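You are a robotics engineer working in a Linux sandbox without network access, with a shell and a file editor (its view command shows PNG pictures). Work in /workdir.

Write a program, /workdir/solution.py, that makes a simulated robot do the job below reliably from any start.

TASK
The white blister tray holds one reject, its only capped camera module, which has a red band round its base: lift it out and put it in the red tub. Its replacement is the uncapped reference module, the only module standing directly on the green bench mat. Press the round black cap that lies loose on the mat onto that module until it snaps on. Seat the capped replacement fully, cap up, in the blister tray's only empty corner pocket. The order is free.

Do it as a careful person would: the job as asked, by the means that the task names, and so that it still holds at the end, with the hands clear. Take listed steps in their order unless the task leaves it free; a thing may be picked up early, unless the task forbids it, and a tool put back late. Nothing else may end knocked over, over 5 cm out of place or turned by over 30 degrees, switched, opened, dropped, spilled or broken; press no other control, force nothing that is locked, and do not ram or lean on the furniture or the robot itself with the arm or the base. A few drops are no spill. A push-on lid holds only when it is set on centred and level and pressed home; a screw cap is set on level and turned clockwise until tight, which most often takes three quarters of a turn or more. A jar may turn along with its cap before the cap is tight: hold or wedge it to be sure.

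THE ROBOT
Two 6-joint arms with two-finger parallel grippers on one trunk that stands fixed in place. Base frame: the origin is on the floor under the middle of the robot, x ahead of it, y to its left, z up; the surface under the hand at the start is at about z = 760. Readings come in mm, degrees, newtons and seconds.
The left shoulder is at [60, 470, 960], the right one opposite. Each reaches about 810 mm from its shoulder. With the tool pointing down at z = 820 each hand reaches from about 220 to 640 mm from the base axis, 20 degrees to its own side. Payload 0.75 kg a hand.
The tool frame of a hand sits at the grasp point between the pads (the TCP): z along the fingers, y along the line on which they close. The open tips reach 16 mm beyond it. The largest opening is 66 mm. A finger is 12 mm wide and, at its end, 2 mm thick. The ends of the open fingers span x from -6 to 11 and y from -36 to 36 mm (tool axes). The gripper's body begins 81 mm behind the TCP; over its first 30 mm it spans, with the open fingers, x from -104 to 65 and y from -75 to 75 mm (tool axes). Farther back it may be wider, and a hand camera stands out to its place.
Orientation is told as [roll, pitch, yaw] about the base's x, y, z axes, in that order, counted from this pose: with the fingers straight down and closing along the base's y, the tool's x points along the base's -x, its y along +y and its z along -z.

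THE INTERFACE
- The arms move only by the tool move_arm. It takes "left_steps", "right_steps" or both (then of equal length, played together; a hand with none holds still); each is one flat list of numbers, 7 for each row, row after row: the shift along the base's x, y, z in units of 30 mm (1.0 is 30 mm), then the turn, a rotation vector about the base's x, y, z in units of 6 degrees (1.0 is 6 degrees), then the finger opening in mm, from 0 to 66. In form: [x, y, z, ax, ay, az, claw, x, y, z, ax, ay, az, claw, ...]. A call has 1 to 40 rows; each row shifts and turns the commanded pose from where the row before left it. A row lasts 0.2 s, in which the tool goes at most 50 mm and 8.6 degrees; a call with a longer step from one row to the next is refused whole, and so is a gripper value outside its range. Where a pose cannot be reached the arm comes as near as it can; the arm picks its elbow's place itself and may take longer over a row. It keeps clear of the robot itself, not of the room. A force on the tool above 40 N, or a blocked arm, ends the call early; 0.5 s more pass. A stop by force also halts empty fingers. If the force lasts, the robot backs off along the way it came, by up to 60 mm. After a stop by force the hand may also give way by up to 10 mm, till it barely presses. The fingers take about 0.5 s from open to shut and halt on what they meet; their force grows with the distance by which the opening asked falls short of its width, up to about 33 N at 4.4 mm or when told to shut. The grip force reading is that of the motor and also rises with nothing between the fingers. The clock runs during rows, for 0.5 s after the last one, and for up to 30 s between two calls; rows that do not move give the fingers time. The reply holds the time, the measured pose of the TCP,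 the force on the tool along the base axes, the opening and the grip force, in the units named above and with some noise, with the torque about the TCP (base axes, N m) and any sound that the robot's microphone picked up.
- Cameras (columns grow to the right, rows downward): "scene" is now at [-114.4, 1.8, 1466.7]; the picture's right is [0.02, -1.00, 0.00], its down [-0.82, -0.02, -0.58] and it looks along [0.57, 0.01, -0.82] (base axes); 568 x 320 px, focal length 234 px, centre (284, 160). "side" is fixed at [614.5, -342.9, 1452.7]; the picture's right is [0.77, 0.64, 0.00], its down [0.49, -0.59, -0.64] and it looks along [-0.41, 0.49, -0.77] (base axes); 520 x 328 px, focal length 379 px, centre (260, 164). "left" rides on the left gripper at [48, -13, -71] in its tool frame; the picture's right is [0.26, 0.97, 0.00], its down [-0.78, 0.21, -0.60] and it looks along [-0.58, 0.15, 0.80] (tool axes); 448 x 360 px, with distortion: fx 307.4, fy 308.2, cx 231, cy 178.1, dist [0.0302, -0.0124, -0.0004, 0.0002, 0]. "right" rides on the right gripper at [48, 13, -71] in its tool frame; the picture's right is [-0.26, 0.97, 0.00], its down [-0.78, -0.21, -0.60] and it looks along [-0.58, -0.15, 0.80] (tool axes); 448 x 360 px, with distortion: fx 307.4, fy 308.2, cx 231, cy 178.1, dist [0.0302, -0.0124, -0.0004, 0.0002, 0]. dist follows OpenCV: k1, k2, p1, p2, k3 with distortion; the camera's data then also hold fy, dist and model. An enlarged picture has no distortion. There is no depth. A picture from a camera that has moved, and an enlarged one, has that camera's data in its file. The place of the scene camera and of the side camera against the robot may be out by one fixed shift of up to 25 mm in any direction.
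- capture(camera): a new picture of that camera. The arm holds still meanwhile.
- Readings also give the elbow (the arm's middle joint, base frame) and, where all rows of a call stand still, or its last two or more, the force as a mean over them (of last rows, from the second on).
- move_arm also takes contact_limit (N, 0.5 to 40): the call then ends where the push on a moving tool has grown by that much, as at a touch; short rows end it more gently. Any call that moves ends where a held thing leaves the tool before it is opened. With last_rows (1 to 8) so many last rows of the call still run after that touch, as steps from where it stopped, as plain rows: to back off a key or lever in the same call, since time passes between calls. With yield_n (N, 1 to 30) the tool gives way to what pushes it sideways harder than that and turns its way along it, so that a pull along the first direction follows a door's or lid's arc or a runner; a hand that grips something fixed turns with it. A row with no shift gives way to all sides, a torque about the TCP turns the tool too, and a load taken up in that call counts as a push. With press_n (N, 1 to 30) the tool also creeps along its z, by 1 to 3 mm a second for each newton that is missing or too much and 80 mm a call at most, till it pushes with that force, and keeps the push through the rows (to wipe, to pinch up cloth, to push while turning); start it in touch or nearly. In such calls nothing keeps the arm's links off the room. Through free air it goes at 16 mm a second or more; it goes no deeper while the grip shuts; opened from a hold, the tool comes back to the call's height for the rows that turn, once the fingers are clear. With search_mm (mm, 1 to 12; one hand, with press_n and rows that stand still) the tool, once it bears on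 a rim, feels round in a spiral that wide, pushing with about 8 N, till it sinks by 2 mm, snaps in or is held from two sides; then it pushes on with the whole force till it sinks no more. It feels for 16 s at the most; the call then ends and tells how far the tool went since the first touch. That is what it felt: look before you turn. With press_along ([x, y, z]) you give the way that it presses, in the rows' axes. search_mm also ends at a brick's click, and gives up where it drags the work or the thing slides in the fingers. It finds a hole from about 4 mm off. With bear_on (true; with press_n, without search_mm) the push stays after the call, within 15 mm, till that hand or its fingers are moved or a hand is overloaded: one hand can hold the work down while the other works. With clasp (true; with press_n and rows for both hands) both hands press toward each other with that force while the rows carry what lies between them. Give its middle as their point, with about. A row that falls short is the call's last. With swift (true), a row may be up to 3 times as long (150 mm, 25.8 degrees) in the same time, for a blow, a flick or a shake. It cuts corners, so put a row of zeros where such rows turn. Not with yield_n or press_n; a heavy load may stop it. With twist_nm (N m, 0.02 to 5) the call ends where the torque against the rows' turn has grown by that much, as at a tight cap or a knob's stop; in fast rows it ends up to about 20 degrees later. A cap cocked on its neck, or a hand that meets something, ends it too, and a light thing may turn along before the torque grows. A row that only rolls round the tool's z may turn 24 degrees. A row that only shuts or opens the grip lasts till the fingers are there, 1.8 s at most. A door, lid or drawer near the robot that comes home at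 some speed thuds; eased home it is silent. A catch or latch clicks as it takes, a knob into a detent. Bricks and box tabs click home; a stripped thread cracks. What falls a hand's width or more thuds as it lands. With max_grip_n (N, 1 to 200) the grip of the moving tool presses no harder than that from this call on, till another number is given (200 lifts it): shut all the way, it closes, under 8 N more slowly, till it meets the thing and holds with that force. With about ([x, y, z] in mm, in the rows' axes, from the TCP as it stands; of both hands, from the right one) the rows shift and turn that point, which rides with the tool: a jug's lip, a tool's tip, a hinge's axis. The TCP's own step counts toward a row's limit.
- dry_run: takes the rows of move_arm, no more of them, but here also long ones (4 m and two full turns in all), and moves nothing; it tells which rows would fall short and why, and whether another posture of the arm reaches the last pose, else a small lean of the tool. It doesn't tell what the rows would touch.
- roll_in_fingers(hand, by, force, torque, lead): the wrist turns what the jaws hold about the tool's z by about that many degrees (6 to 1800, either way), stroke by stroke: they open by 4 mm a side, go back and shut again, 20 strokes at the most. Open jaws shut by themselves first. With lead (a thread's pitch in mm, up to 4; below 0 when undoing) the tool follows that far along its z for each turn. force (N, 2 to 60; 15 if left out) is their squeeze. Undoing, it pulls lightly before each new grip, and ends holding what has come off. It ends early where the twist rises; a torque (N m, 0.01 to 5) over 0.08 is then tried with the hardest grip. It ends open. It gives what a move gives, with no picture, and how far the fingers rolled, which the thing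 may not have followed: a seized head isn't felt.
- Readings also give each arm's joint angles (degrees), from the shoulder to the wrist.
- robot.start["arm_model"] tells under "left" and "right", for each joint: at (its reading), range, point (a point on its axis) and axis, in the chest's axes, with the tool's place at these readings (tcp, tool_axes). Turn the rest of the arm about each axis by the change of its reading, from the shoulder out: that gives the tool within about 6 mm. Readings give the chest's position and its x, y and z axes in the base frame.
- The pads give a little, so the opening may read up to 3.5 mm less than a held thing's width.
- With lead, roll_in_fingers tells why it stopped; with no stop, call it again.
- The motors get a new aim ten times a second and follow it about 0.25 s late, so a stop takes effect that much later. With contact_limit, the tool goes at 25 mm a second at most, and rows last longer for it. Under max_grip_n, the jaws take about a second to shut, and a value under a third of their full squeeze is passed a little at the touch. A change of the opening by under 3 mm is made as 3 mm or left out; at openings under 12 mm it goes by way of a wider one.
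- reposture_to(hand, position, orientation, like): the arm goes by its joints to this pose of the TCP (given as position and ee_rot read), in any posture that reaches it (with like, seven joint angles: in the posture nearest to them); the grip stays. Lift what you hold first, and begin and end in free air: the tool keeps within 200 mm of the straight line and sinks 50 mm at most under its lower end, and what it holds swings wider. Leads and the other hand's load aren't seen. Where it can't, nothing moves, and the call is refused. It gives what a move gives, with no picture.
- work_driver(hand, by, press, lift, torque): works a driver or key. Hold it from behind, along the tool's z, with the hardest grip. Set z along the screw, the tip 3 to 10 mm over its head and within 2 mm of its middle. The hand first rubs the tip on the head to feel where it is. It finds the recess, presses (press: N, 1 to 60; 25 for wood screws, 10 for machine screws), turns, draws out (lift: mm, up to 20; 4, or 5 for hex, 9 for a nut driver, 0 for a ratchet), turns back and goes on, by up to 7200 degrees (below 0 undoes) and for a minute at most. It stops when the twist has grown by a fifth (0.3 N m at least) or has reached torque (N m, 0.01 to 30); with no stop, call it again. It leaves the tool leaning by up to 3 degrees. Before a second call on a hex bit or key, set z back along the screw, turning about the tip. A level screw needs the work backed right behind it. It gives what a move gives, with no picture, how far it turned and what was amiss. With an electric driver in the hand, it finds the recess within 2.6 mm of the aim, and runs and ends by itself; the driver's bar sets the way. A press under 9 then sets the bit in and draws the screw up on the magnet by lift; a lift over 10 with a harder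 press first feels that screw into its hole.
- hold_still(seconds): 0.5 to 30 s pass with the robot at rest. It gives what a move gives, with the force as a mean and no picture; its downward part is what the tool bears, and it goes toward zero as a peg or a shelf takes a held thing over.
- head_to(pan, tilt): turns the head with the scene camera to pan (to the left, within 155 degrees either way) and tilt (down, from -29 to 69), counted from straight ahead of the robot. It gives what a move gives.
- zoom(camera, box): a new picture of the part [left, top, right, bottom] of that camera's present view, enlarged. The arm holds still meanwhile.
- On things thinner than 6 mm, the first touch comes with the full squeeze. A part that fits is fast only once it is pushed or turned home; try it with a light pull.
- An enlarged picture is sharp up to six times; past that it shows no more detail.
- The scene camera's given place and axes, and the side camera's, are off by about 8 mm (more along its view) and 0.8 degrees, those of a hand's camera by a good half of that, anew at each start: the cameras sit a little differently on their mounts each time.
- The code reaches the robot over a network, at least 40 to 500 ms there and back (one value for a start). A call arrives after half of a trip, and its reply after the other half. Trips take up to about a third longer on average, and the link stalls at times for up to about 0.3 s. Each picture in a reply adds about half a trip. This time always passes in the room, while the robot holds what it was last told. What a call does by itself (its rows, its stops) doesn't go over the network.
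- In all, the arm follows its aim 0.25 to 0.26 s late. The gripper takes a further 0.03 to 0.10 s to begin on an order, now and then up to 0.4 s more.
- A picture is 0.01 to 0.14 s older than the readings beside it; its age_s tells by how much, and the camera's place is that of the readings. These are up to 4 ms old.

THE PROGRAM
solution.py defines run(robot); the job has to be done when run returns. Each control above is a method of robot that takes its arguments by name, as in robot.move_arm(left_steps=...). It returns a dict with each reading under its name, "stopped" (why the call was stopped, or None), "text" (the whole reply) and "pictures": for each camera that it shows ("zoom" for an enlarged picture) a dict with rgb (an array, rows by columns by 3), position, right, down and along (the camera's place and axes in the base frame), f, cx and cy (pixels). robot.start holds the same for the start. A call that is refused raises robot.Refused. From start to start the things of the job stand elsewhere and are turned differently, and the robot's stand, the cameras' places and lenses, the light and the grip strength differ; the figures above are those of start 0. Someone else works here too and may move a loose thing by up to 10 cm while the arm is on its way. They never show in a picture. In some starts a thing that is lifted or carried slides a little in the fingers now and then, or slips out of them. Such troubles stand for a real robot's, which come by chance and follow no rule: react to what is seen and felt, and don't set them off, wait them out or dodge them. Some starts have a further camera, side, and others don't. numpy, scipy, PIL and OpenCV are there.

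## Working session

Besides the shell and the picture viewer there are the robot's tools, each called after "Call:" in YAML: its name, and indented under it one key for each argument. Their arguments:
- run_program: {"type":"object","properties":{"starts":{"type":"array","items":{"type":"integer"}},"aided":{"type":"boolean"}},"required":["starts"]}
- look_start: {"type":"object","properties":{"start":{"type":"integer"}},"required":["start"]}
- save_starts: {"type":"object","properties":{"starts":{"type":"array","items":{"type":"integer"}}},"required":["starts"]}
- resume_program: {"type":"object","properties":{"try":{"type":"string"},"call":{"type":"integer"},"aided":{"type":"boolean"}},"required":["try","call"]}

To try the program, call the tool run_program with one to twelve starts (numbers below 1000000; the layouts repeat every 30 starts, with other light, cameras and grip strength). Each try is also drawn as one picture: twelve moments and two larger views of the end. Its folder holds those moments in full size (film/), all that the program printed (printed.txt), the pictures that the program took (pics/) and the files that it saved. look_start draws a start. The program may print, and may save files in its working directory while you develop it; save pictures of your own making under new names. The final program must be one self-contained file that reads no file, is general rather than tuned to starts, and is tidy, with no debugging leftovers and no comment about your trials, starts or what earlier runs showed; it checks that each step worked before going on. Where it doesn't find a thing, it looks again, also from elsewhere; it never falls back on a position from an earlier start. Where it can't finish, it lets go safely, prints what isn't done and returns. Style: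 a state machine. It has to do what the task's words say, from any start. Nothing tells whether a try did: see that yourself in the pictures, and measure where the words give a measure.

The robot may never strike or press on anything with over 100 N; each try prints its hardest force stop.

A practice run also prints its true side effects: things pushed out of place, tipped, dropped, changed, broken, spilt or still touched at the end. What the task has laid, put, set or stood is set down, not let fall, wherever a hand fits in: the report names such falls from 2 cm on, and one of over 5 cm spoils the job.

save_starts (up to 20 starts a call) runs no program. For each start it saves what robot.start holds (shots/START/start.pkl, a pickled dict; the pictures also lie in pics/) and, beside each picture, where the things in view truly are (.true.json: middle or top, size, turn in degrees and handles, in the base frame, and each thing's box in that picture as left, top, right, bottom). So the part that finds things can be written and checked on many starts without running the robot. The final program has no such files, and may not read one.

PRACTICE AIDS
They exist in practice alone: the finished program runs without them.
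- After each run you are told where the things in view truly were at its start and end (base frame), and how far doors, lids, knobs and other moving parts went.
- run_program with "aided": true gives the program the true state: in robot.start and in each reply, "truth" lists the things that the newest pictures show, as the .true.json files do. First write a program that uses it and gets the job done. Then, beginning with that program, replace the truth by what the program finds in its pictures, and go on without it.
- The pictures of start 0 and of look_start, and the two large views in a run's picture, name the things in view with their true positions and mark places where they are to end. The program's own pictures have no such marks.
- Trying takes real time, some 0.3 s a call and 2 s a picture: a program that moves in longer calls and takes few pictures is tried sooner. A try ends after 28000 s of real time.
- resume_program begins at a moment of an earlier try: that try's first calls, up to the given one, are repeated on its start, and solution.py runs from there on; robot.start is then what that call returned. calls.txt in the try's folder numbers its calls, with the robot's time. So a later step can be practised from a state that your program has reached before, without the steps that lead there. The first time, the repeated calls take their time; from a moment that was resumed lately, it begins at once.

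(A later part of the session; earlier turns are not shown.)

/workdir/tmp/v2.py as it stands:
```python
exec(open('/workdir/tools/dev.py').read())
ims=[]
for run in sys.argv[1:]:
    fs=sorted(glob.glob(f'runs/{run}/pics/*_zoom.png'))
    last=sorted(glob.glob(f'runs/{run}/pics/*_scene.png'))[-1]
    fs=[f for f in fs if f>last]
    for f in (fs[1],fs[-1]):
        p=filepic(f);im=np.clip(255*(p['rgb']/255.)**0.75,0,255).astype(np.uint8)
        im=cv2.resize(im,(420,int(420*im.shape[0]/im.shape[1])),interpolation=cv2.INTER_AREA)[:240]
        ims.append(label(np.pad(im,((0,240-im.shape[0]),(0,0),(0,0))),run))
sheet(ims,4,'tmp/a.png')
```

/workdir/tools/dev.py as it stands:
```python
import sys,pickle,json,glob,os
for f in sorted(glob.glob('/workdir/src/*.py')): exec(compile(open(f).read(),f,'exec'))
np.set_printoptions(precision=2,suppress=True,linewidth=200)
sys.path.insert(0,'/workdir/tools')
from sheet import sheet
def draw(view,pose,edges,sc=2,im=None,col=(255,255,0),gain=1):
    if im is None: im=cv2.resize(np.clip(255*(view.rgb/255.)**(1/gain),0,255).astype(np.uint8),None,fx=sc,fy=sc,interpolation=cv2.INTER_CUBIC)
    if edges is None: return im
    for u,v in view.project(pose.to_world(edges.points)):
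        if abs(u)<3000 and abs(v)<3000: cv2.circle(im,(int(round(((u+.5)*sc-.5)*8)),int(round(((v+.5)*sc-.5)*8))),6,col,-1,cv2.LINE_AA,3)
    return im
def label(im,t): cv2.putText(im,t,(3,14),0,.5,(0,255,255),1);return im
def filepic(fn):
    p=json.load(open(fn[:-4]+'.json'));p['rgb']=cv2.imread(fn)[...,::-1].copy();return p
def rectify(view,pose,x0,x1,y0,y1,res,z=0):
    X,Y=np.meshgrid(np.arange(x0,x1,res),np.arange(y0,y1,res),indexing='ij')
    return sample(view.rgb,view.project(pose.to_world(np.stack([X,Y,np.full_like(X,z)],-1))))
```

Call:
run_program:
  starts: [300,301,302,303,304,305,306,307,308,309]
  aided: false

```text
start 300: the program ran to its end; ended at 222 s after 180 calls; force stops 0; side effects: none; picture: runs/053_start300/film.png
truly, at the start (base frame, mm): red-banded reject module middle [432.0, -153.0, 771.0], turned -90.0 degrees; reject tub middle [326.0, 44.0, 777.0], turned -179.0 degrees; reference module middle [406.0, 35.0, 770.0], turned -52.0 degrees; fourth end pocket top [432.0, -86.0, 761.0], turned 90.0 degrees; round cap middle [432.0, -153.0, 778.0], turned -90.0 degrees; camera module middle [432.0, -220.0, 771.0], turned 90.0 degrees; camera module middle [466.0, -221.0, 771.0], turned 88.0 degrees; camera module middle [500.0, -154.0, 771.0], turned 88.0 degrees; camera module middle [431.0, -255.0, 771.0], turned 89.0 degrees; camera module middle [500.0, -120.0, 771.0], turned 90.0 degrees; camera module middle [499.0, -187.0, 771.0], turned 98.0 degrees; camera module middle [499.0, -86.0, 771.0], turned 91.0 degrees; camera module middle [466.0, -254.0, 771.0], turned 85.0 degrees; camera module middle [500.0, -221.0, 771.0], turned 93.0 degrees; round cap middle [470.0, 130.0, 766.0], turned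 -90.0 degrees; camera module middle [533.0, -154.0, 771.0], turned 95.0 degrees
truly, at the end (base frame, mm): red-banded reject module middle [330.0, 44.0, 774.0], turned -73.0 degrees; reject tub middle [326.0, 44.0, 777.0], turned -179.0 degrees; reference module middle [431.0, -86.0, 771.0], turned -78.0 degrees; fourth end pocket top [432.0, -86.0, 761.0], turned 90.0 degrees; camera module middle [431.0, -254.0, 771.0], turned 89.0 degrees; camera module middle [431.0, -220.0, 771.0], turned 90.0 degrees; camera module middle [466.0, -254.0, 771.0], turned 85.0 degrees; camera module middle [466.0, -221.0, 771.0], turned 88.0 degrees; camera module middle [500.0, -255.0, 771.0], turned 97.0 degrees; camera module middle [500.0, -221.0, 771.0], turned 93.0 degrees; camera module middle [533.0, -254.0, 771.0], turned 86.0 degrees; camera module middle [499.0, -187.0, 771.0], turned 98.0 degrees; camera module middle [534.0, -221.0, 771.0], turned 90.0 degrees; round cap middle [330.0, 44.0, 781.0], turned -73.0 degrees; camera module middle [500.0, -154.0, 771.0], turned 88.0 degrees; round cap middle [431.0, -86.0, 778.0], turned -119.0 degrees
The job is done.

start 301: the program ran to its end; ended at 299 s after 239 calls; force stops 0; side effects: none; picture: runs/053_start301/film.png
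truly, at the start (base frame, mm): red-banded reject module middle [382.0, -103.0, 771.0], turned -90.0 degrees; reject tub middle [298.0, 120.0, 777.0], turned 64.0 degrees; reference module middle [443.0, 91.0, 770.0], turned -164.0 degrees; fourth end pocket top [382.0, -36.0, 761.0], turned 90.0 degrees; round cap middle [382.0, -103.0, 778.0], turned -90.0 degrees; camera module middle [382.0, -170.0, 771.0], turned 90.0 degrees; camera module middle [381.0, -204.0, 771.0], turned 89.0 degrees; camera module middle [416.0, -171.0, 771.0], turned 88.0 degrees; camera module middle [450.0, -104.0, 771.0], turned 88.0 degrees; camera module middle [416.0, -204.0, 771.0], turned 85.0 degrees; camera module middle [450.0, -70.0, 771.0], turned 90.0 degrees; camera module middle [449.0, -137.0, 771.0], turned 98.0 degrees; camera module middle [449.0, -36.0, 771.0], turned 91.0 degrees; camera module middle [450.0, -171.0, 771.0], turned 93.0 degrees; round cap middle [420.0, 180.0, 766.0], turned -90.0 degrees; camera module middle [450.0, -205.0, 771.0], turned 97.0 degrees
truly, at the end (base frame, mm): red-banded reject module middle [343.0, 206.0, 774.0], turned -40.0 degrees; reject tub middle [342.0, 207.0, 777.0], turned 64.0 degrees; reference module middle [384.0, -39.0, 771.0], turned -177.0 degrees; fourth end pocket top [383.0, -39.0, 761.0], turned 90.0 degrees; round cap middle [343.0, 206.0, 781.0], turned -40.0 degrees; camera module middle [384.0, -207.0, 771.0], turned 89.0 degrees; camera module middle [418.0, -207.0, 771.0], turned 86.0 degrees; camera module middle [384.0, -173.0, 771.0], turned 90.0 degrees; camera module middle [452.0, -207.0, 771.0], turned 97.0 degrees; camera module middle [418.0, -173.0, 771.0], turned 88.0 degrees; camera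 module middle [452.0, -173.0, 771.0], turned 93.0 degrees; camera module middle [486.0, -207.0, 771.0], turned 86.0 degrees; camera module middle [486.0, -173.0, 771.0], turned 90.0 degrees; camera module middle [451.0, -139.0, 771.0], turned 99.0 degrees; camera module middle [519.0, -207.0, 771.0], turned 91.0 degrees; camera module middle [485.0, -139.0, 771.0], turned 98.0 degrees
PICK_UP: the loose cap is no longer where it was
The job is done.

start 302: the program ran to its end; ended at 176 s after 173 calls; force stops 0; side effects: none; picture: runs/053_start302/film.png
truly, at the start (base frame, mm): red-banded reject module middle [482.0, -203.0, 771.0], turned -90.0 degrees; reject tub middle [369.0, -6.0, 777.0], turned 95.0 degrees; reference module middle [496.0, 7.0, 770.0], turned 145.0 degrees; fourth end pocket top [482.0, -136.0, 761.0], turned 90.0 degrees; round cap middle [482.0, -203.0, 778.0], turned -90.0 degrees; camera module middle [482.0, -270.0, 771.0], turned 90.0 degrees; camera module middle [481.0, -305.0, 771.0], turned 89.0 degrees; camera module middle [516.0, -271.0, 771.0], turned 88.0 degrees; camera module middle [516.0, -304.0, 771.0], turned 85.0 degrees; camera module middle [550.0, -204.0, 771.0], turned 88.0 degrees; camera module middle [549.0, -237.0, 771.0], turned 98.0 degrees; camera module middle [550.0, -170.0, 771.0], turned 90.0 degrees; camera module middle [550.0, -271.0, 771.0], turned 93.0 degrees; camera module middle [549.0, -136.0, 771.0], turned 91.0 degrees; camera module middle [550.0, -305.0, 771.0], turned 97.0 degrees; camera module middle [583.0, -204.0, 771.0], turned 95.0 degrees
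truly, at the end (base frame, mm): red-banded reject module middle [369.0, -7.0, 774.0], turned -54.0 degrees; reject tub middle [369.0, -6.0, 777.0], turned 95.0 degrees; reference module middle [484.0, -134.0, 771.0], turned 127.0 degrees; fourth end pocket top [483.0, -135.0, 761.0], turned 90.0 degrees; camera module middle [482.0, -304.0, 771.0], turned 89.0 degrees; camera module middle [482.0, -270.0, 771.0], turned 90.0 degrees; camera module middle [516.0, -304.0, 771.0], turned 85.0 degrees; camera module middle [517.0, -270.0, 771.0], turned 88.0 degrees; camera module middle [550.0, -304.0, 771.0], turned 97.0 degrees; camera module middle [550.0, -270.0, 771.0], turned 93.0 degrees; camera module middle [550.0, -236.0, 771.0], turned 98.0 degrees; round cap middle [484.0, -134.0, 778.0], turned -145.0 degrees; camera module middle [584.0, -304.0, 771.0], turned 86.0 degrees; camera module middle [550.0, -203.0, 771.0], turned 88.0 degrees; camera module middle [584.0, -271.0, 771.0], turned 89.0 degrees; camera module middle [583.0, -237.0, 771.0], turned 97.0 degrees
The job is done.

start 303: the program ran to its end; ended at 182 s after 147 calls; force stops 0; side effects: none; picture: runs/053_start303/film.png
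truly, at the start (base frame, mm): red-banded reject module middle [432.0, -153.0, 771.0], turned -90.0 degrees; reject tub middle [366.0, 79.0, 777.0], turned 25.0 degrees; reference module middle [515.0, 64.0, 770.0], turned 44.0 degrees; fourth end pocket top [432.0, -86.0, 761.0], turned 90.0 degrees; round cap middle [432.0, -153.0, 778.0], turned -90.0 degrees; camera module middle [432.0, -220.0, 771.0], turned 90.0 degrees; camera module middle [431.0, -254.0, 771.0], turned 89.0 degrees; camera module middle [466.0, -221.0, 771.0], turned 88.0 degrees; round cap middle [470.0, 130.0, 766.0], turned -90.0 degrees; camera module middle [500.0, -154.0, 771.0], turned 88.0 degrees; camera module middle [500.0, -120.0, 771.0], turned 90.0 degrees; camera module middle [499.0, -187.0, 771.0], turned 98.0 degrees; camera module middle [499.0, -86.0, 771.0], turned 91.0 degrees; camera module middle [466.0, -254.0, 771.0], turned 85.0 degrees; camera module middle [500.0, -221.0, 771.0], turned 93.0 degrees; camera module middle [533.0, -154.0, 771.0], turned 95.0 degrees
truly, at the end (base frame, mm): red-banded reject module middle [370.0, 79.0, 774.0], turned -84.0 degrees; reject tub middle [366.0, 79.0, 777.0], turned 25.0 degrees; reference module middle [432.0, -86.0, 771.0], turned 42.0 degrees; fourth end pocket top [432.0, -85.0, 761.0], turned 90.0 degrees; camera module middle [431.0, -254.0, 771.0], turned 89.0 degrees; camera module middle [432.0, -220.0, 771.0], turned 90.0 degrees; camera module middle [466.0, -254.0, 771.0], turned 85.0 degrees; camera module middle [466.0, -220.0, 771.0], turned 88.0 degrees; camera module middle [500.0, -254.0, 771.0], turned 97.0 degrees; camera module middle [500.0, -220.0, 771.0], turned 93.0 degrees; camera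 module middle [533.0, -254.0, 771.0], turned 86.0 degrees; round cap middle [370.0, 79.0, 781.0], turned -84.0 degrees; camera module middle [499.0, -187.0, 771.0], turned 98.0 degrees; camera module middle [534.0, -221.0, 771.0], turned 90.0 degrees; camera module middle [500.0, -153.0, 771.0], turned 88.0 degrees; round cap middle [432.0, -86.0, 778.0], turned -87.0 degrees
The job is done.

start 304: the program ran to its end; ended at 369 s after 272 calls; force stops 0; side effects: none; picture: runs/053_start304/film.png
truly, at the start (base frame, mm): red-banded reject module middle [382.0, -103.0, 771.0], turned -90.0 degrees; reject tub middle [354.0, 84.0, 777.0], turned 145.0 degrees; reference module middle [488.0, 40.0, 770.0], turned -142.0 degrees; fourth end pocket top [382.0, -36.0, 761.0], turned 90.0 degrees; round cap middle [382.0, -103.0, 778.0], turned -90.0 degrees; camera module middle [382.0, -170.0, 771.0], turned 90.0 degrees; camera module middle [416.0, -171.0, 771.0], turned 88.0 degrees; camera module middle [450.0, -104.0, 771.0], turned 88.0 degrees; camera module middle [450.0, -70.0, 771.0], turned 90.0 degrees; camera module middle [449.0, -137.0, 771.0], turned 98.0 degrees; camera module middle [381.0, -205.0, 771.0], turned 89.0 degrees; camera module middle [449.0, -36.0, 771.0], turned 91.0 degrees; camera module middle [416.0, -204.0, 771.0], turned 85.0 degrees; camera module middle [450.0, -171.0, 771.0], turned 93.0 degrees; camera module middle [483.0, -104.0, 771.0], turned 95.0 degrees; camera module middle [484.0, -69.0, 771.0], turned 90.0 degrees
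truly, at the end (base frame, mm): red-banded reject module middle [353.0, 81.0, 774.0], turned -87.0 degrees; reject tub middle [354.0, 84.0, 777.0], turned 145.0 degrees; reference module middle [384.0, -39.0, 771.0], turned -158.0 degrees; fourth end pocket top [383.0, -38.0, 761.0], turned 90.0 degrees; camera module middle [383.0, -207.0, 771.0], turned 89.0 degrees; camera module middle [417.0, -206.0, 771.0], turned 86.0 degrees; camera module middle [383.0, -172.0, 771.0], turned 90.0 degrees; camera module middle [451.0, -207.0, 771.0], turned 97.0 degrees; camera module middle [417.0, -173.0, 771.0], turned 88.0 degrees; camera module middle [451.0, -173.0, 771.0], turned 93.0 degrees; camera module middle [485.0, -206.0, 771.0], turned 86.0 degrees; round cap middle [353.0, 81.0, 781.0], turned -87.0 degrees; camera module middle [485.0, -173.0, 771.0], turned 90.0 degrees; camera module middle [450.0, -139.0, 771.0], turned 98.0 degrees; camera module middle [519.0, -206.0, 771.0], turned 91.0 degrees; camera module middle [484.0, -139.0, 771.0], turned 98.0 degrees
PRESS_CAP: the left arm was stopped: stopped in row 3 (left hand): the held thing left the tool; the commanded pose is now the measured one
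PICK_UP: the left arm was stopped: stopped in row 7 (left hand): the held thing left the tool; the commanded pose is now the measured one
PICK_UP: the left arm was stopped: stopped in row 6 (left hand): the held thing left the tool; the commanded pose is now the measured one
The job is done.

start 305: the program ran to its end; ended at 213 s after 161 calls; force stops 0; side effects: none; picture: runs/053_start305/film.png
truly, at the start (base frame, mm): red-banded reject module middle [432.0, -153.0, 771.0], turned -90.0 degrees; reject tub middle [335.0, 30.0, 777.0], turned -59.0 degrees; reference module middle [463.0, -7.0, 770.0], turned -32.0 degrees; fourth end pocket top [432.0, -86.0, 761.0], turned 90.0 degrees; round cap middle [432.0, -153.0, 778.0], turned -90.0 degrees; round cap middle [470.0, 130.0, 766.0], turned -90.0 degrees; camera module middle [432.0, -220.0, 771.0], turned 90.0 degrees; camera module middle [431.0, -254.0, 771.0], turned 89.0 degrees; camera module middle [466.0, -221.0, 771.0], turned 88.0 degrees; camera module middle [500.0, -154.0, 771.0], turned 88.0 degrees; camera module middle [500.0, -120.0, 771.0], turned 90.0 degrees; camera module middle [466.0, -254.0, 771.0], turned 85.0 degrees; camera module middle [499.0, -187.0, 771.0], turned 98.0 degrees; camera module middle [499.0, -86.0, 771.0], turned 91.0 degrees; camera module middle [500.0, -221.0, 771.0], turned 93.0 degrees; camera module middle [500.0, -255.0, 771.0], turned 97.0 degrees
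truly, at the end (base frame, mm): red-banded reject module middle [336.0, 27.0, 774.0], turned -56.0 degrees; reject tub middle [335.0, 30.0, 777.0], turned -59.0 degrees; reference module middle [435.0, -82.0, 771.0], turned -30.0 degrees; fourth end pocket top [434.0, -84.0, 761.0], turned 90.0 degrees; camera module middle [432.0, -252.0, 771.0], turned 88.0 degrees; camera module middle [432.0, -218.0, 771.0], turned 90.0 degrees; camera module middle [466.0, -253.0, 771.0], turned 85.0 degrees; camera module middle [467.0, -219.0, 771.0], turned 87.0 degrees; camera module middle [500.0, -253.0, 771.0], turned 96.0 degrees; camera module middle [500.0, -219.0, 771.0], turned 93.0 degrees; camera module middle [534.0, -253.0, 771.0], turned 85.0 degrees; camera module middle [500.0, -185.0, 771.0], turned 98.0 degrees; camera module middle [534.0, -219.0, 771.0], turned 89.0 degrees; camera module middle [501.0, -152.0, 771.0], turned 88.0 degrees; round cap middle [435.0, -82.0, 778.0], turned -88.0 degrees; camera module middle [568.0, -253.0, 771.0], turned 90.0 degrees
The job is done.

start 306: the program ran to its end; ended at 228 s after 229 calls; force stops 0; side effects: none; picture: runs/053_start306/film.png
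truly, at the start (base frame, mm): red-banded reject module middle [432.0, -153.0, 771.0], turned -90.0 degrees; reject tub middle [362.0, 100.0, 777.0], turned -96.0 degrees; reference module middle [481.0, 178.0, 770.0], turned 30.0 degrees; fourth end pocket top [432.0, -86.0, 761.0], turned 90.0 degrees; round cap middle [432.0, -153.0, 778.0], turned -90.0 degrees; camera module middle [432.0, -220.0, 771.0], turned 90.0 degrees; camera module middle [466.0, -221.0, 771.0], turned 88.0 degrees; camera module middle [431.0, -255.0, 771.0], turned 89.0 degrees; camera module middle [500.0, -154.0, 771.0], turned 88.0 degrees; camera module middle [499.0, -187.0, 771.0], turned 98.0 degrees; camera module middle [466.0, -254.0, 771.0], turned 85.0 degrees; camera module middle [500.0, -120.0, 771.0], turned 90.0 degrees; camera module middle [500.0, -221.0, 771.0], turned 93.0 degrees; camera module middle [499.0, -86.0, 771.0], turned 91.0 degrees; camera module middle [500.0, -255.0, 771.0], turned 97.0 degrees; camera module middle [533.0, -154.0, 771.0], turned 95.0 degrees
truly, at the end (base frame, mm): red-banded reject module middle [365.0, 37.0, 774.0], turned -72.0 degrees; reject tub middle [364.0, 38.0, 777.0], turned -95.0 degrees; reference module middle [435.0, -83.0, 771.0], turned 6.0 degrees; fourth end pocket top [434.0, -84.0, 761.0], turned 90.0 degrees; camera module middle [432.0, -253.0, 771.0], turned 88.0 degrees; camera module middle [432.0, -219.0, 771.0], turned 90.0 degrees; camera module middle [466.0, -253.0, 771.0], turned 85.0 degrees; camera module middle [467.0, -219.0, 771.0], turned 87.0 degrees; camera module middle [500.0, -254.0, 771.0], turned 96.0 degrees; camera module middle [500.0, -220.0, 771.0], turned 93.0 degrees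; camera module middle [534.0, -253.0, 771.0], turned 86.0 degrees; camera module middle [500.0, -186.0, 771.0], turned 98.0 degrees; camera module middle [534.0, -220.0, 771.0], turned 89.0 degrees; camera module middle [501.0, -153.0, 771.0], turned 88.0 degrees; round cap middle [435.0, -83.0, 778.0], turned -127.0 degrees; camera module middle [568.0, -254.0, 771.0], turned 91.0 degrees
The job is done.

start 307: the program ran to its end; ended at 198 s after 189 calls; force stops 0; side effects: none; picture: runs/053_start307/film.png
truly, at the start (base frame, mm): red-banded reject module middle [432.0, -153.0, 771.0], turned -90.0 degrees; reject tub middle [345.0, 36.0, 777.0], turned 151.0 degrees; reference module middle [463.0, -21.0, 770.0], turned -51.0 degrees; fourth end pocket top [432.0, -86.0, 761.0], turned 90.0 degrees; round cap middle [470.0, 130.0, 766.0], turned -90.0 degrees; round cap middle [432.0, -153.0, 778.0], turned -90.0 degrees; camera module middle [432.0, -220.0, 771.0], turned 90.0 degrees; camera module middle [431.0, -255.0, 771.0], turned 89.0 degrees; camera module middle [466.0, -221.0, 771.0], turned 88.0 degrees; camera module middle [466.0, -254.0, 771.0], turned 85.0 degrees; camera module middle [499.0, -187.0, 771.0], turned 98.0 degrees; camera module middle [500.0, -221.0, 771.0], turned 93.0 degrees; camera module middle [500.0, -154.0, 771.0], turned 88.0 degrees; camera module middle [500.0, -255.0, 771.0], turned 97.0 degrees; camera module middle [500.0, -120.0, 771.0], turned 90.0 degrees; camera module middle [533.0, -187.0, 771.0], turned 98.0 degrees
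truly, at the end (base frame, mm): red-banded reject module middle [345.0, 35.0, 774.0], turned -71.0 degrees; reject tub middle [345.0, 36.0, 777.0], turned 151.0 degrees; reference module middle [435.0, -82.0, 771.0], turned -41.0 degrees; fourth end pocket top [433.0, -84.0, 761.0], turned 90.0 degrees; camera module middle [431.0, -253.0, 771.0], turned 88.0 degrees; camera module middle [432.0, -218.0, 771.0], turned 90.0 degrees; camera module middle [466.0, -253.0, 771.0], turned 85.0 degrees; camera module middle [466.0, -219.0, 771.0], turned 87.0 degrees; camera module middle [500.0, -253.0, 771.0], turned 96.0 degrees; camera module middle [500.0, -219.0, 771.0], turned 93.0 degrees; camera module middle [533.0, -253.0, 771.0], turned 85.0 degrees; camera module middle [500.0, -185.0, 771.0], turned 98.0 degrees; camera module middle [534.0, -220.0, 771.0], turned 89.0 degrees; camera module middle [500.0, -152.0, 771.0], turned 88.0 degrees; camera module middle [567.0, -253.0, 771.0], turned 90.0 degrees; round cap middle [435.0, -82.0, 778.0], turned -85.0 degrees
The job is done.

start 308: the program ran to its end; ended at 253 s after 198 calls; force stops 0; side effects: none; picture: runs/053_start308/film.png
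truly, at the start (base frame, mm): red-banded reject module middle [432.0, -53.0, 771.0], turned -90.0 degrees; reject tub middle [372.0, 141.0, 777.0], turned 43.0 degrees; reference module middle [520.0, 179.0, 770.0], turned -123.0 degrees; fourth end pocket top [432.0, 14.0, 761.0], turned 90.0 degrees; round cap middle [432.0, -53.0, 778.0], turned -90.0 degrees; camera module middle [432.0, -120.0, 771.0], turned 90.0 degrees; camera module middle [431.0, -154.0, 771.0], turned 89.0 degrees; camera module middle [466.0, -121.0, 771.0], turned 88.0 degrees; round cap middle [470.0, 230.0, 766.0], turned -90.0 degrees; camera module middle [466.0, -154.0, 771.0], turned 85.0 degrees; camera module middle [499.0, -87.0, 771.0], turned 98.0 degrees; camera module middle [500.0, -121.0, 771.0], turned 93.0 degrees; camera module middle [500.0, -54.0, 771.0], turned 88.0 degrees; camera module middle [500.0, -155.0, 771.0], turned 97.0 degrees; camera module middle [500.0, -20.0, 771.0], turned 90.0 degrees; camera module middle [499.0, 14.0, 771.0], turned 91.0 degrees
truly, at the end (base frame, mm): red-banded reject module middle [431.0, 139.0, 774.0], turned -66.0 degrees; reject tub middle [432.0, 143.0, 777.0], turned 42.0 degrees; reference module middle [433.0, 15.0, 771.0], turned -108.0 degrees; fourth end pocket top [432.0, 14.0, 761.0], turned 90.0 degrees; camera module middle [432.0, -154.0, 771.0], turned 89.0 degrees; round cap middle [431.0, 139.0, 781.0], turned -66.0 degrees; camera module middle [466.0, -154.0, 771.0], turned 85.0 degrees; camera module middle [432.0, -120.0, 771.0], turned 90.0 degrees; camera module middle [466.0, -121.0, 771.0], turned 88.0 degrees; camera module middle [500.0, -155.0, 771.0], turned 97.0 degrees; camera module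 middle [500.0, -121.0, 771.0], turned 93.0 degrees; camera module middle [534.0, -154.0, 771.0], turned 86.0 degrees; camera module middle [499.0, -87.0, 771.0], turned 98.0 degrees; camera module middle [534.0, -121.0, 771.0], turned 90.0 degrees
The job is done.

start 309: the program ran to its end; ended at 179 s after 147 calls; force stops 0; side effects: none; picture: runs/053_start309/film.png
truly, at the start (base frame, mm): red-banded reject module middle [382.0, -203.0, 771.0], turned -90.0 degrees; reject tub middle [316.0, 27.0, 777.0], turned -125.0 degrees; reference module middle [319.0, -100.0, 770.0], turned -128.0 degrees; fourth end pocket top [382.0, -136.0, 761.0], turned 90.0 degrees; round cap middle [420.0, 80.0, 766.0], turned -90.0 degrees; camera module middle [381.0, -305.0, 771.0], turned 89.0 degrees; camera module middle [382.0, -270.0, 771.0], turned 90.0 degrees; camera module middle [416.0, -304.0, 771.0], turned 85.0 degrees; camera module middle [416.0, -271.0, 771.0], turned 88.0 degrees; round cap middle [382.0, -203.0, 778.0], turned -90.0 degrees; camera module middle [450.0, -305.0, 771.0], turned 97.0 degrees; camera module middle [450.0, -271.0, 771.0], turned 93.0 degrees; camera module middle [449.0, -136.0, 771.0], turned 91.0 degrees; camera module middle [449.0, -237.0, 771.0], turned 98.0 degrees; camera module middle [483.0, -304.0, 771.0], turned 86.0 degrees; camera module middle [484.0, -271.0, 771.0], turned 90.0 degrees
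truly, at the end (base frame, mm): red-banded reject module middle [312.0, 23.0, 774.0], turned -74.0 degrees; reject tub middle [316.0, 27.0, 777.0], turned -125.0 degrees; reference module middle [383.0, -133.0, 771.0], turned -138.0 degrees; fourth end pocket top [382.0, -134.0, 761.0], turned 90.0 degrees; camera module middle [381.0, -303.0, 771.0], turned 89.0 degrees; camera module middle [381.0, -269.0, 771.0], turned 90.0 degrees; camera module middle [415.0, -303.0, 771.0], turned 85.0 degrees; camera module middle [416.0, -269.0, 771.0], turned 88.0 degrees; camera module middle [449.0, -303.0, 771.0], turned 96.0 degrees; camera module middle [449.0, -269.0, 771.0], turned 93.0 degrees; camera module middle [449.0, -235.0, 771.0], turned 98.0 degrees; camera module middle [483.0, -303.0, 771.0], turned 86.0 degrees; camera module middle [483.0, -270.0, 771.0], turned 89.0 degrees; camera module middle [450.0, -202.0, 771.0], turned 88.0 degrees; round cap middle [383.0, -133.0, 778.0], turned -119.0 degrees; camera module middle [483.0, -236.0, 771.0], turned 97.0 degrees
The job is done.
```

```bash
cd /workdir && python3 tmp/v2.py $(cd runs; ls -d 053_*); for d in runs/053_*; do echo $d $(tail -n 3 $d/printed.txt | cut -c1-160 | tr '\n' '|'); done; ls runs/053_start304 runs/053_start304/film
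```

```text
runs/053_start300 The job is done.|
runs/053_start301 PICK_UP: the loose cap is no longer where it was|The job is done.|
runs/053_start302 The job is done.|
runs/053_start303 The job is done.|
runs/053_start304 PICK_UP: the left arm was stopped: stopped in row 7 (left hand): the held thing left the tool; the commanded pose is now the measured one|PICK_UP: the left arm was stopped: stopped in row 6 (left hand): the held thing left the tool; the commanded pose is now the measured one|The job is done.|
runs/053_start305 The job is done.|
runs/053_start306 The job is done.|
runs/053_start307 The job is done.|
runs/053_start308 The job is done.|
runs/053_start309 The job is done.|
runs/053_start304:
calls.txt
film
film.png
pics
printed.txt
solution.py

runs/053_start304/film:
00_0s.png
01_22s.png
02_48s.png
03_72s.png
04_95s.png
05_119s.png
06_152s.png
07_187s.png
08_227s.png
09_270s.png
10_326s.png
11_369s.png
```

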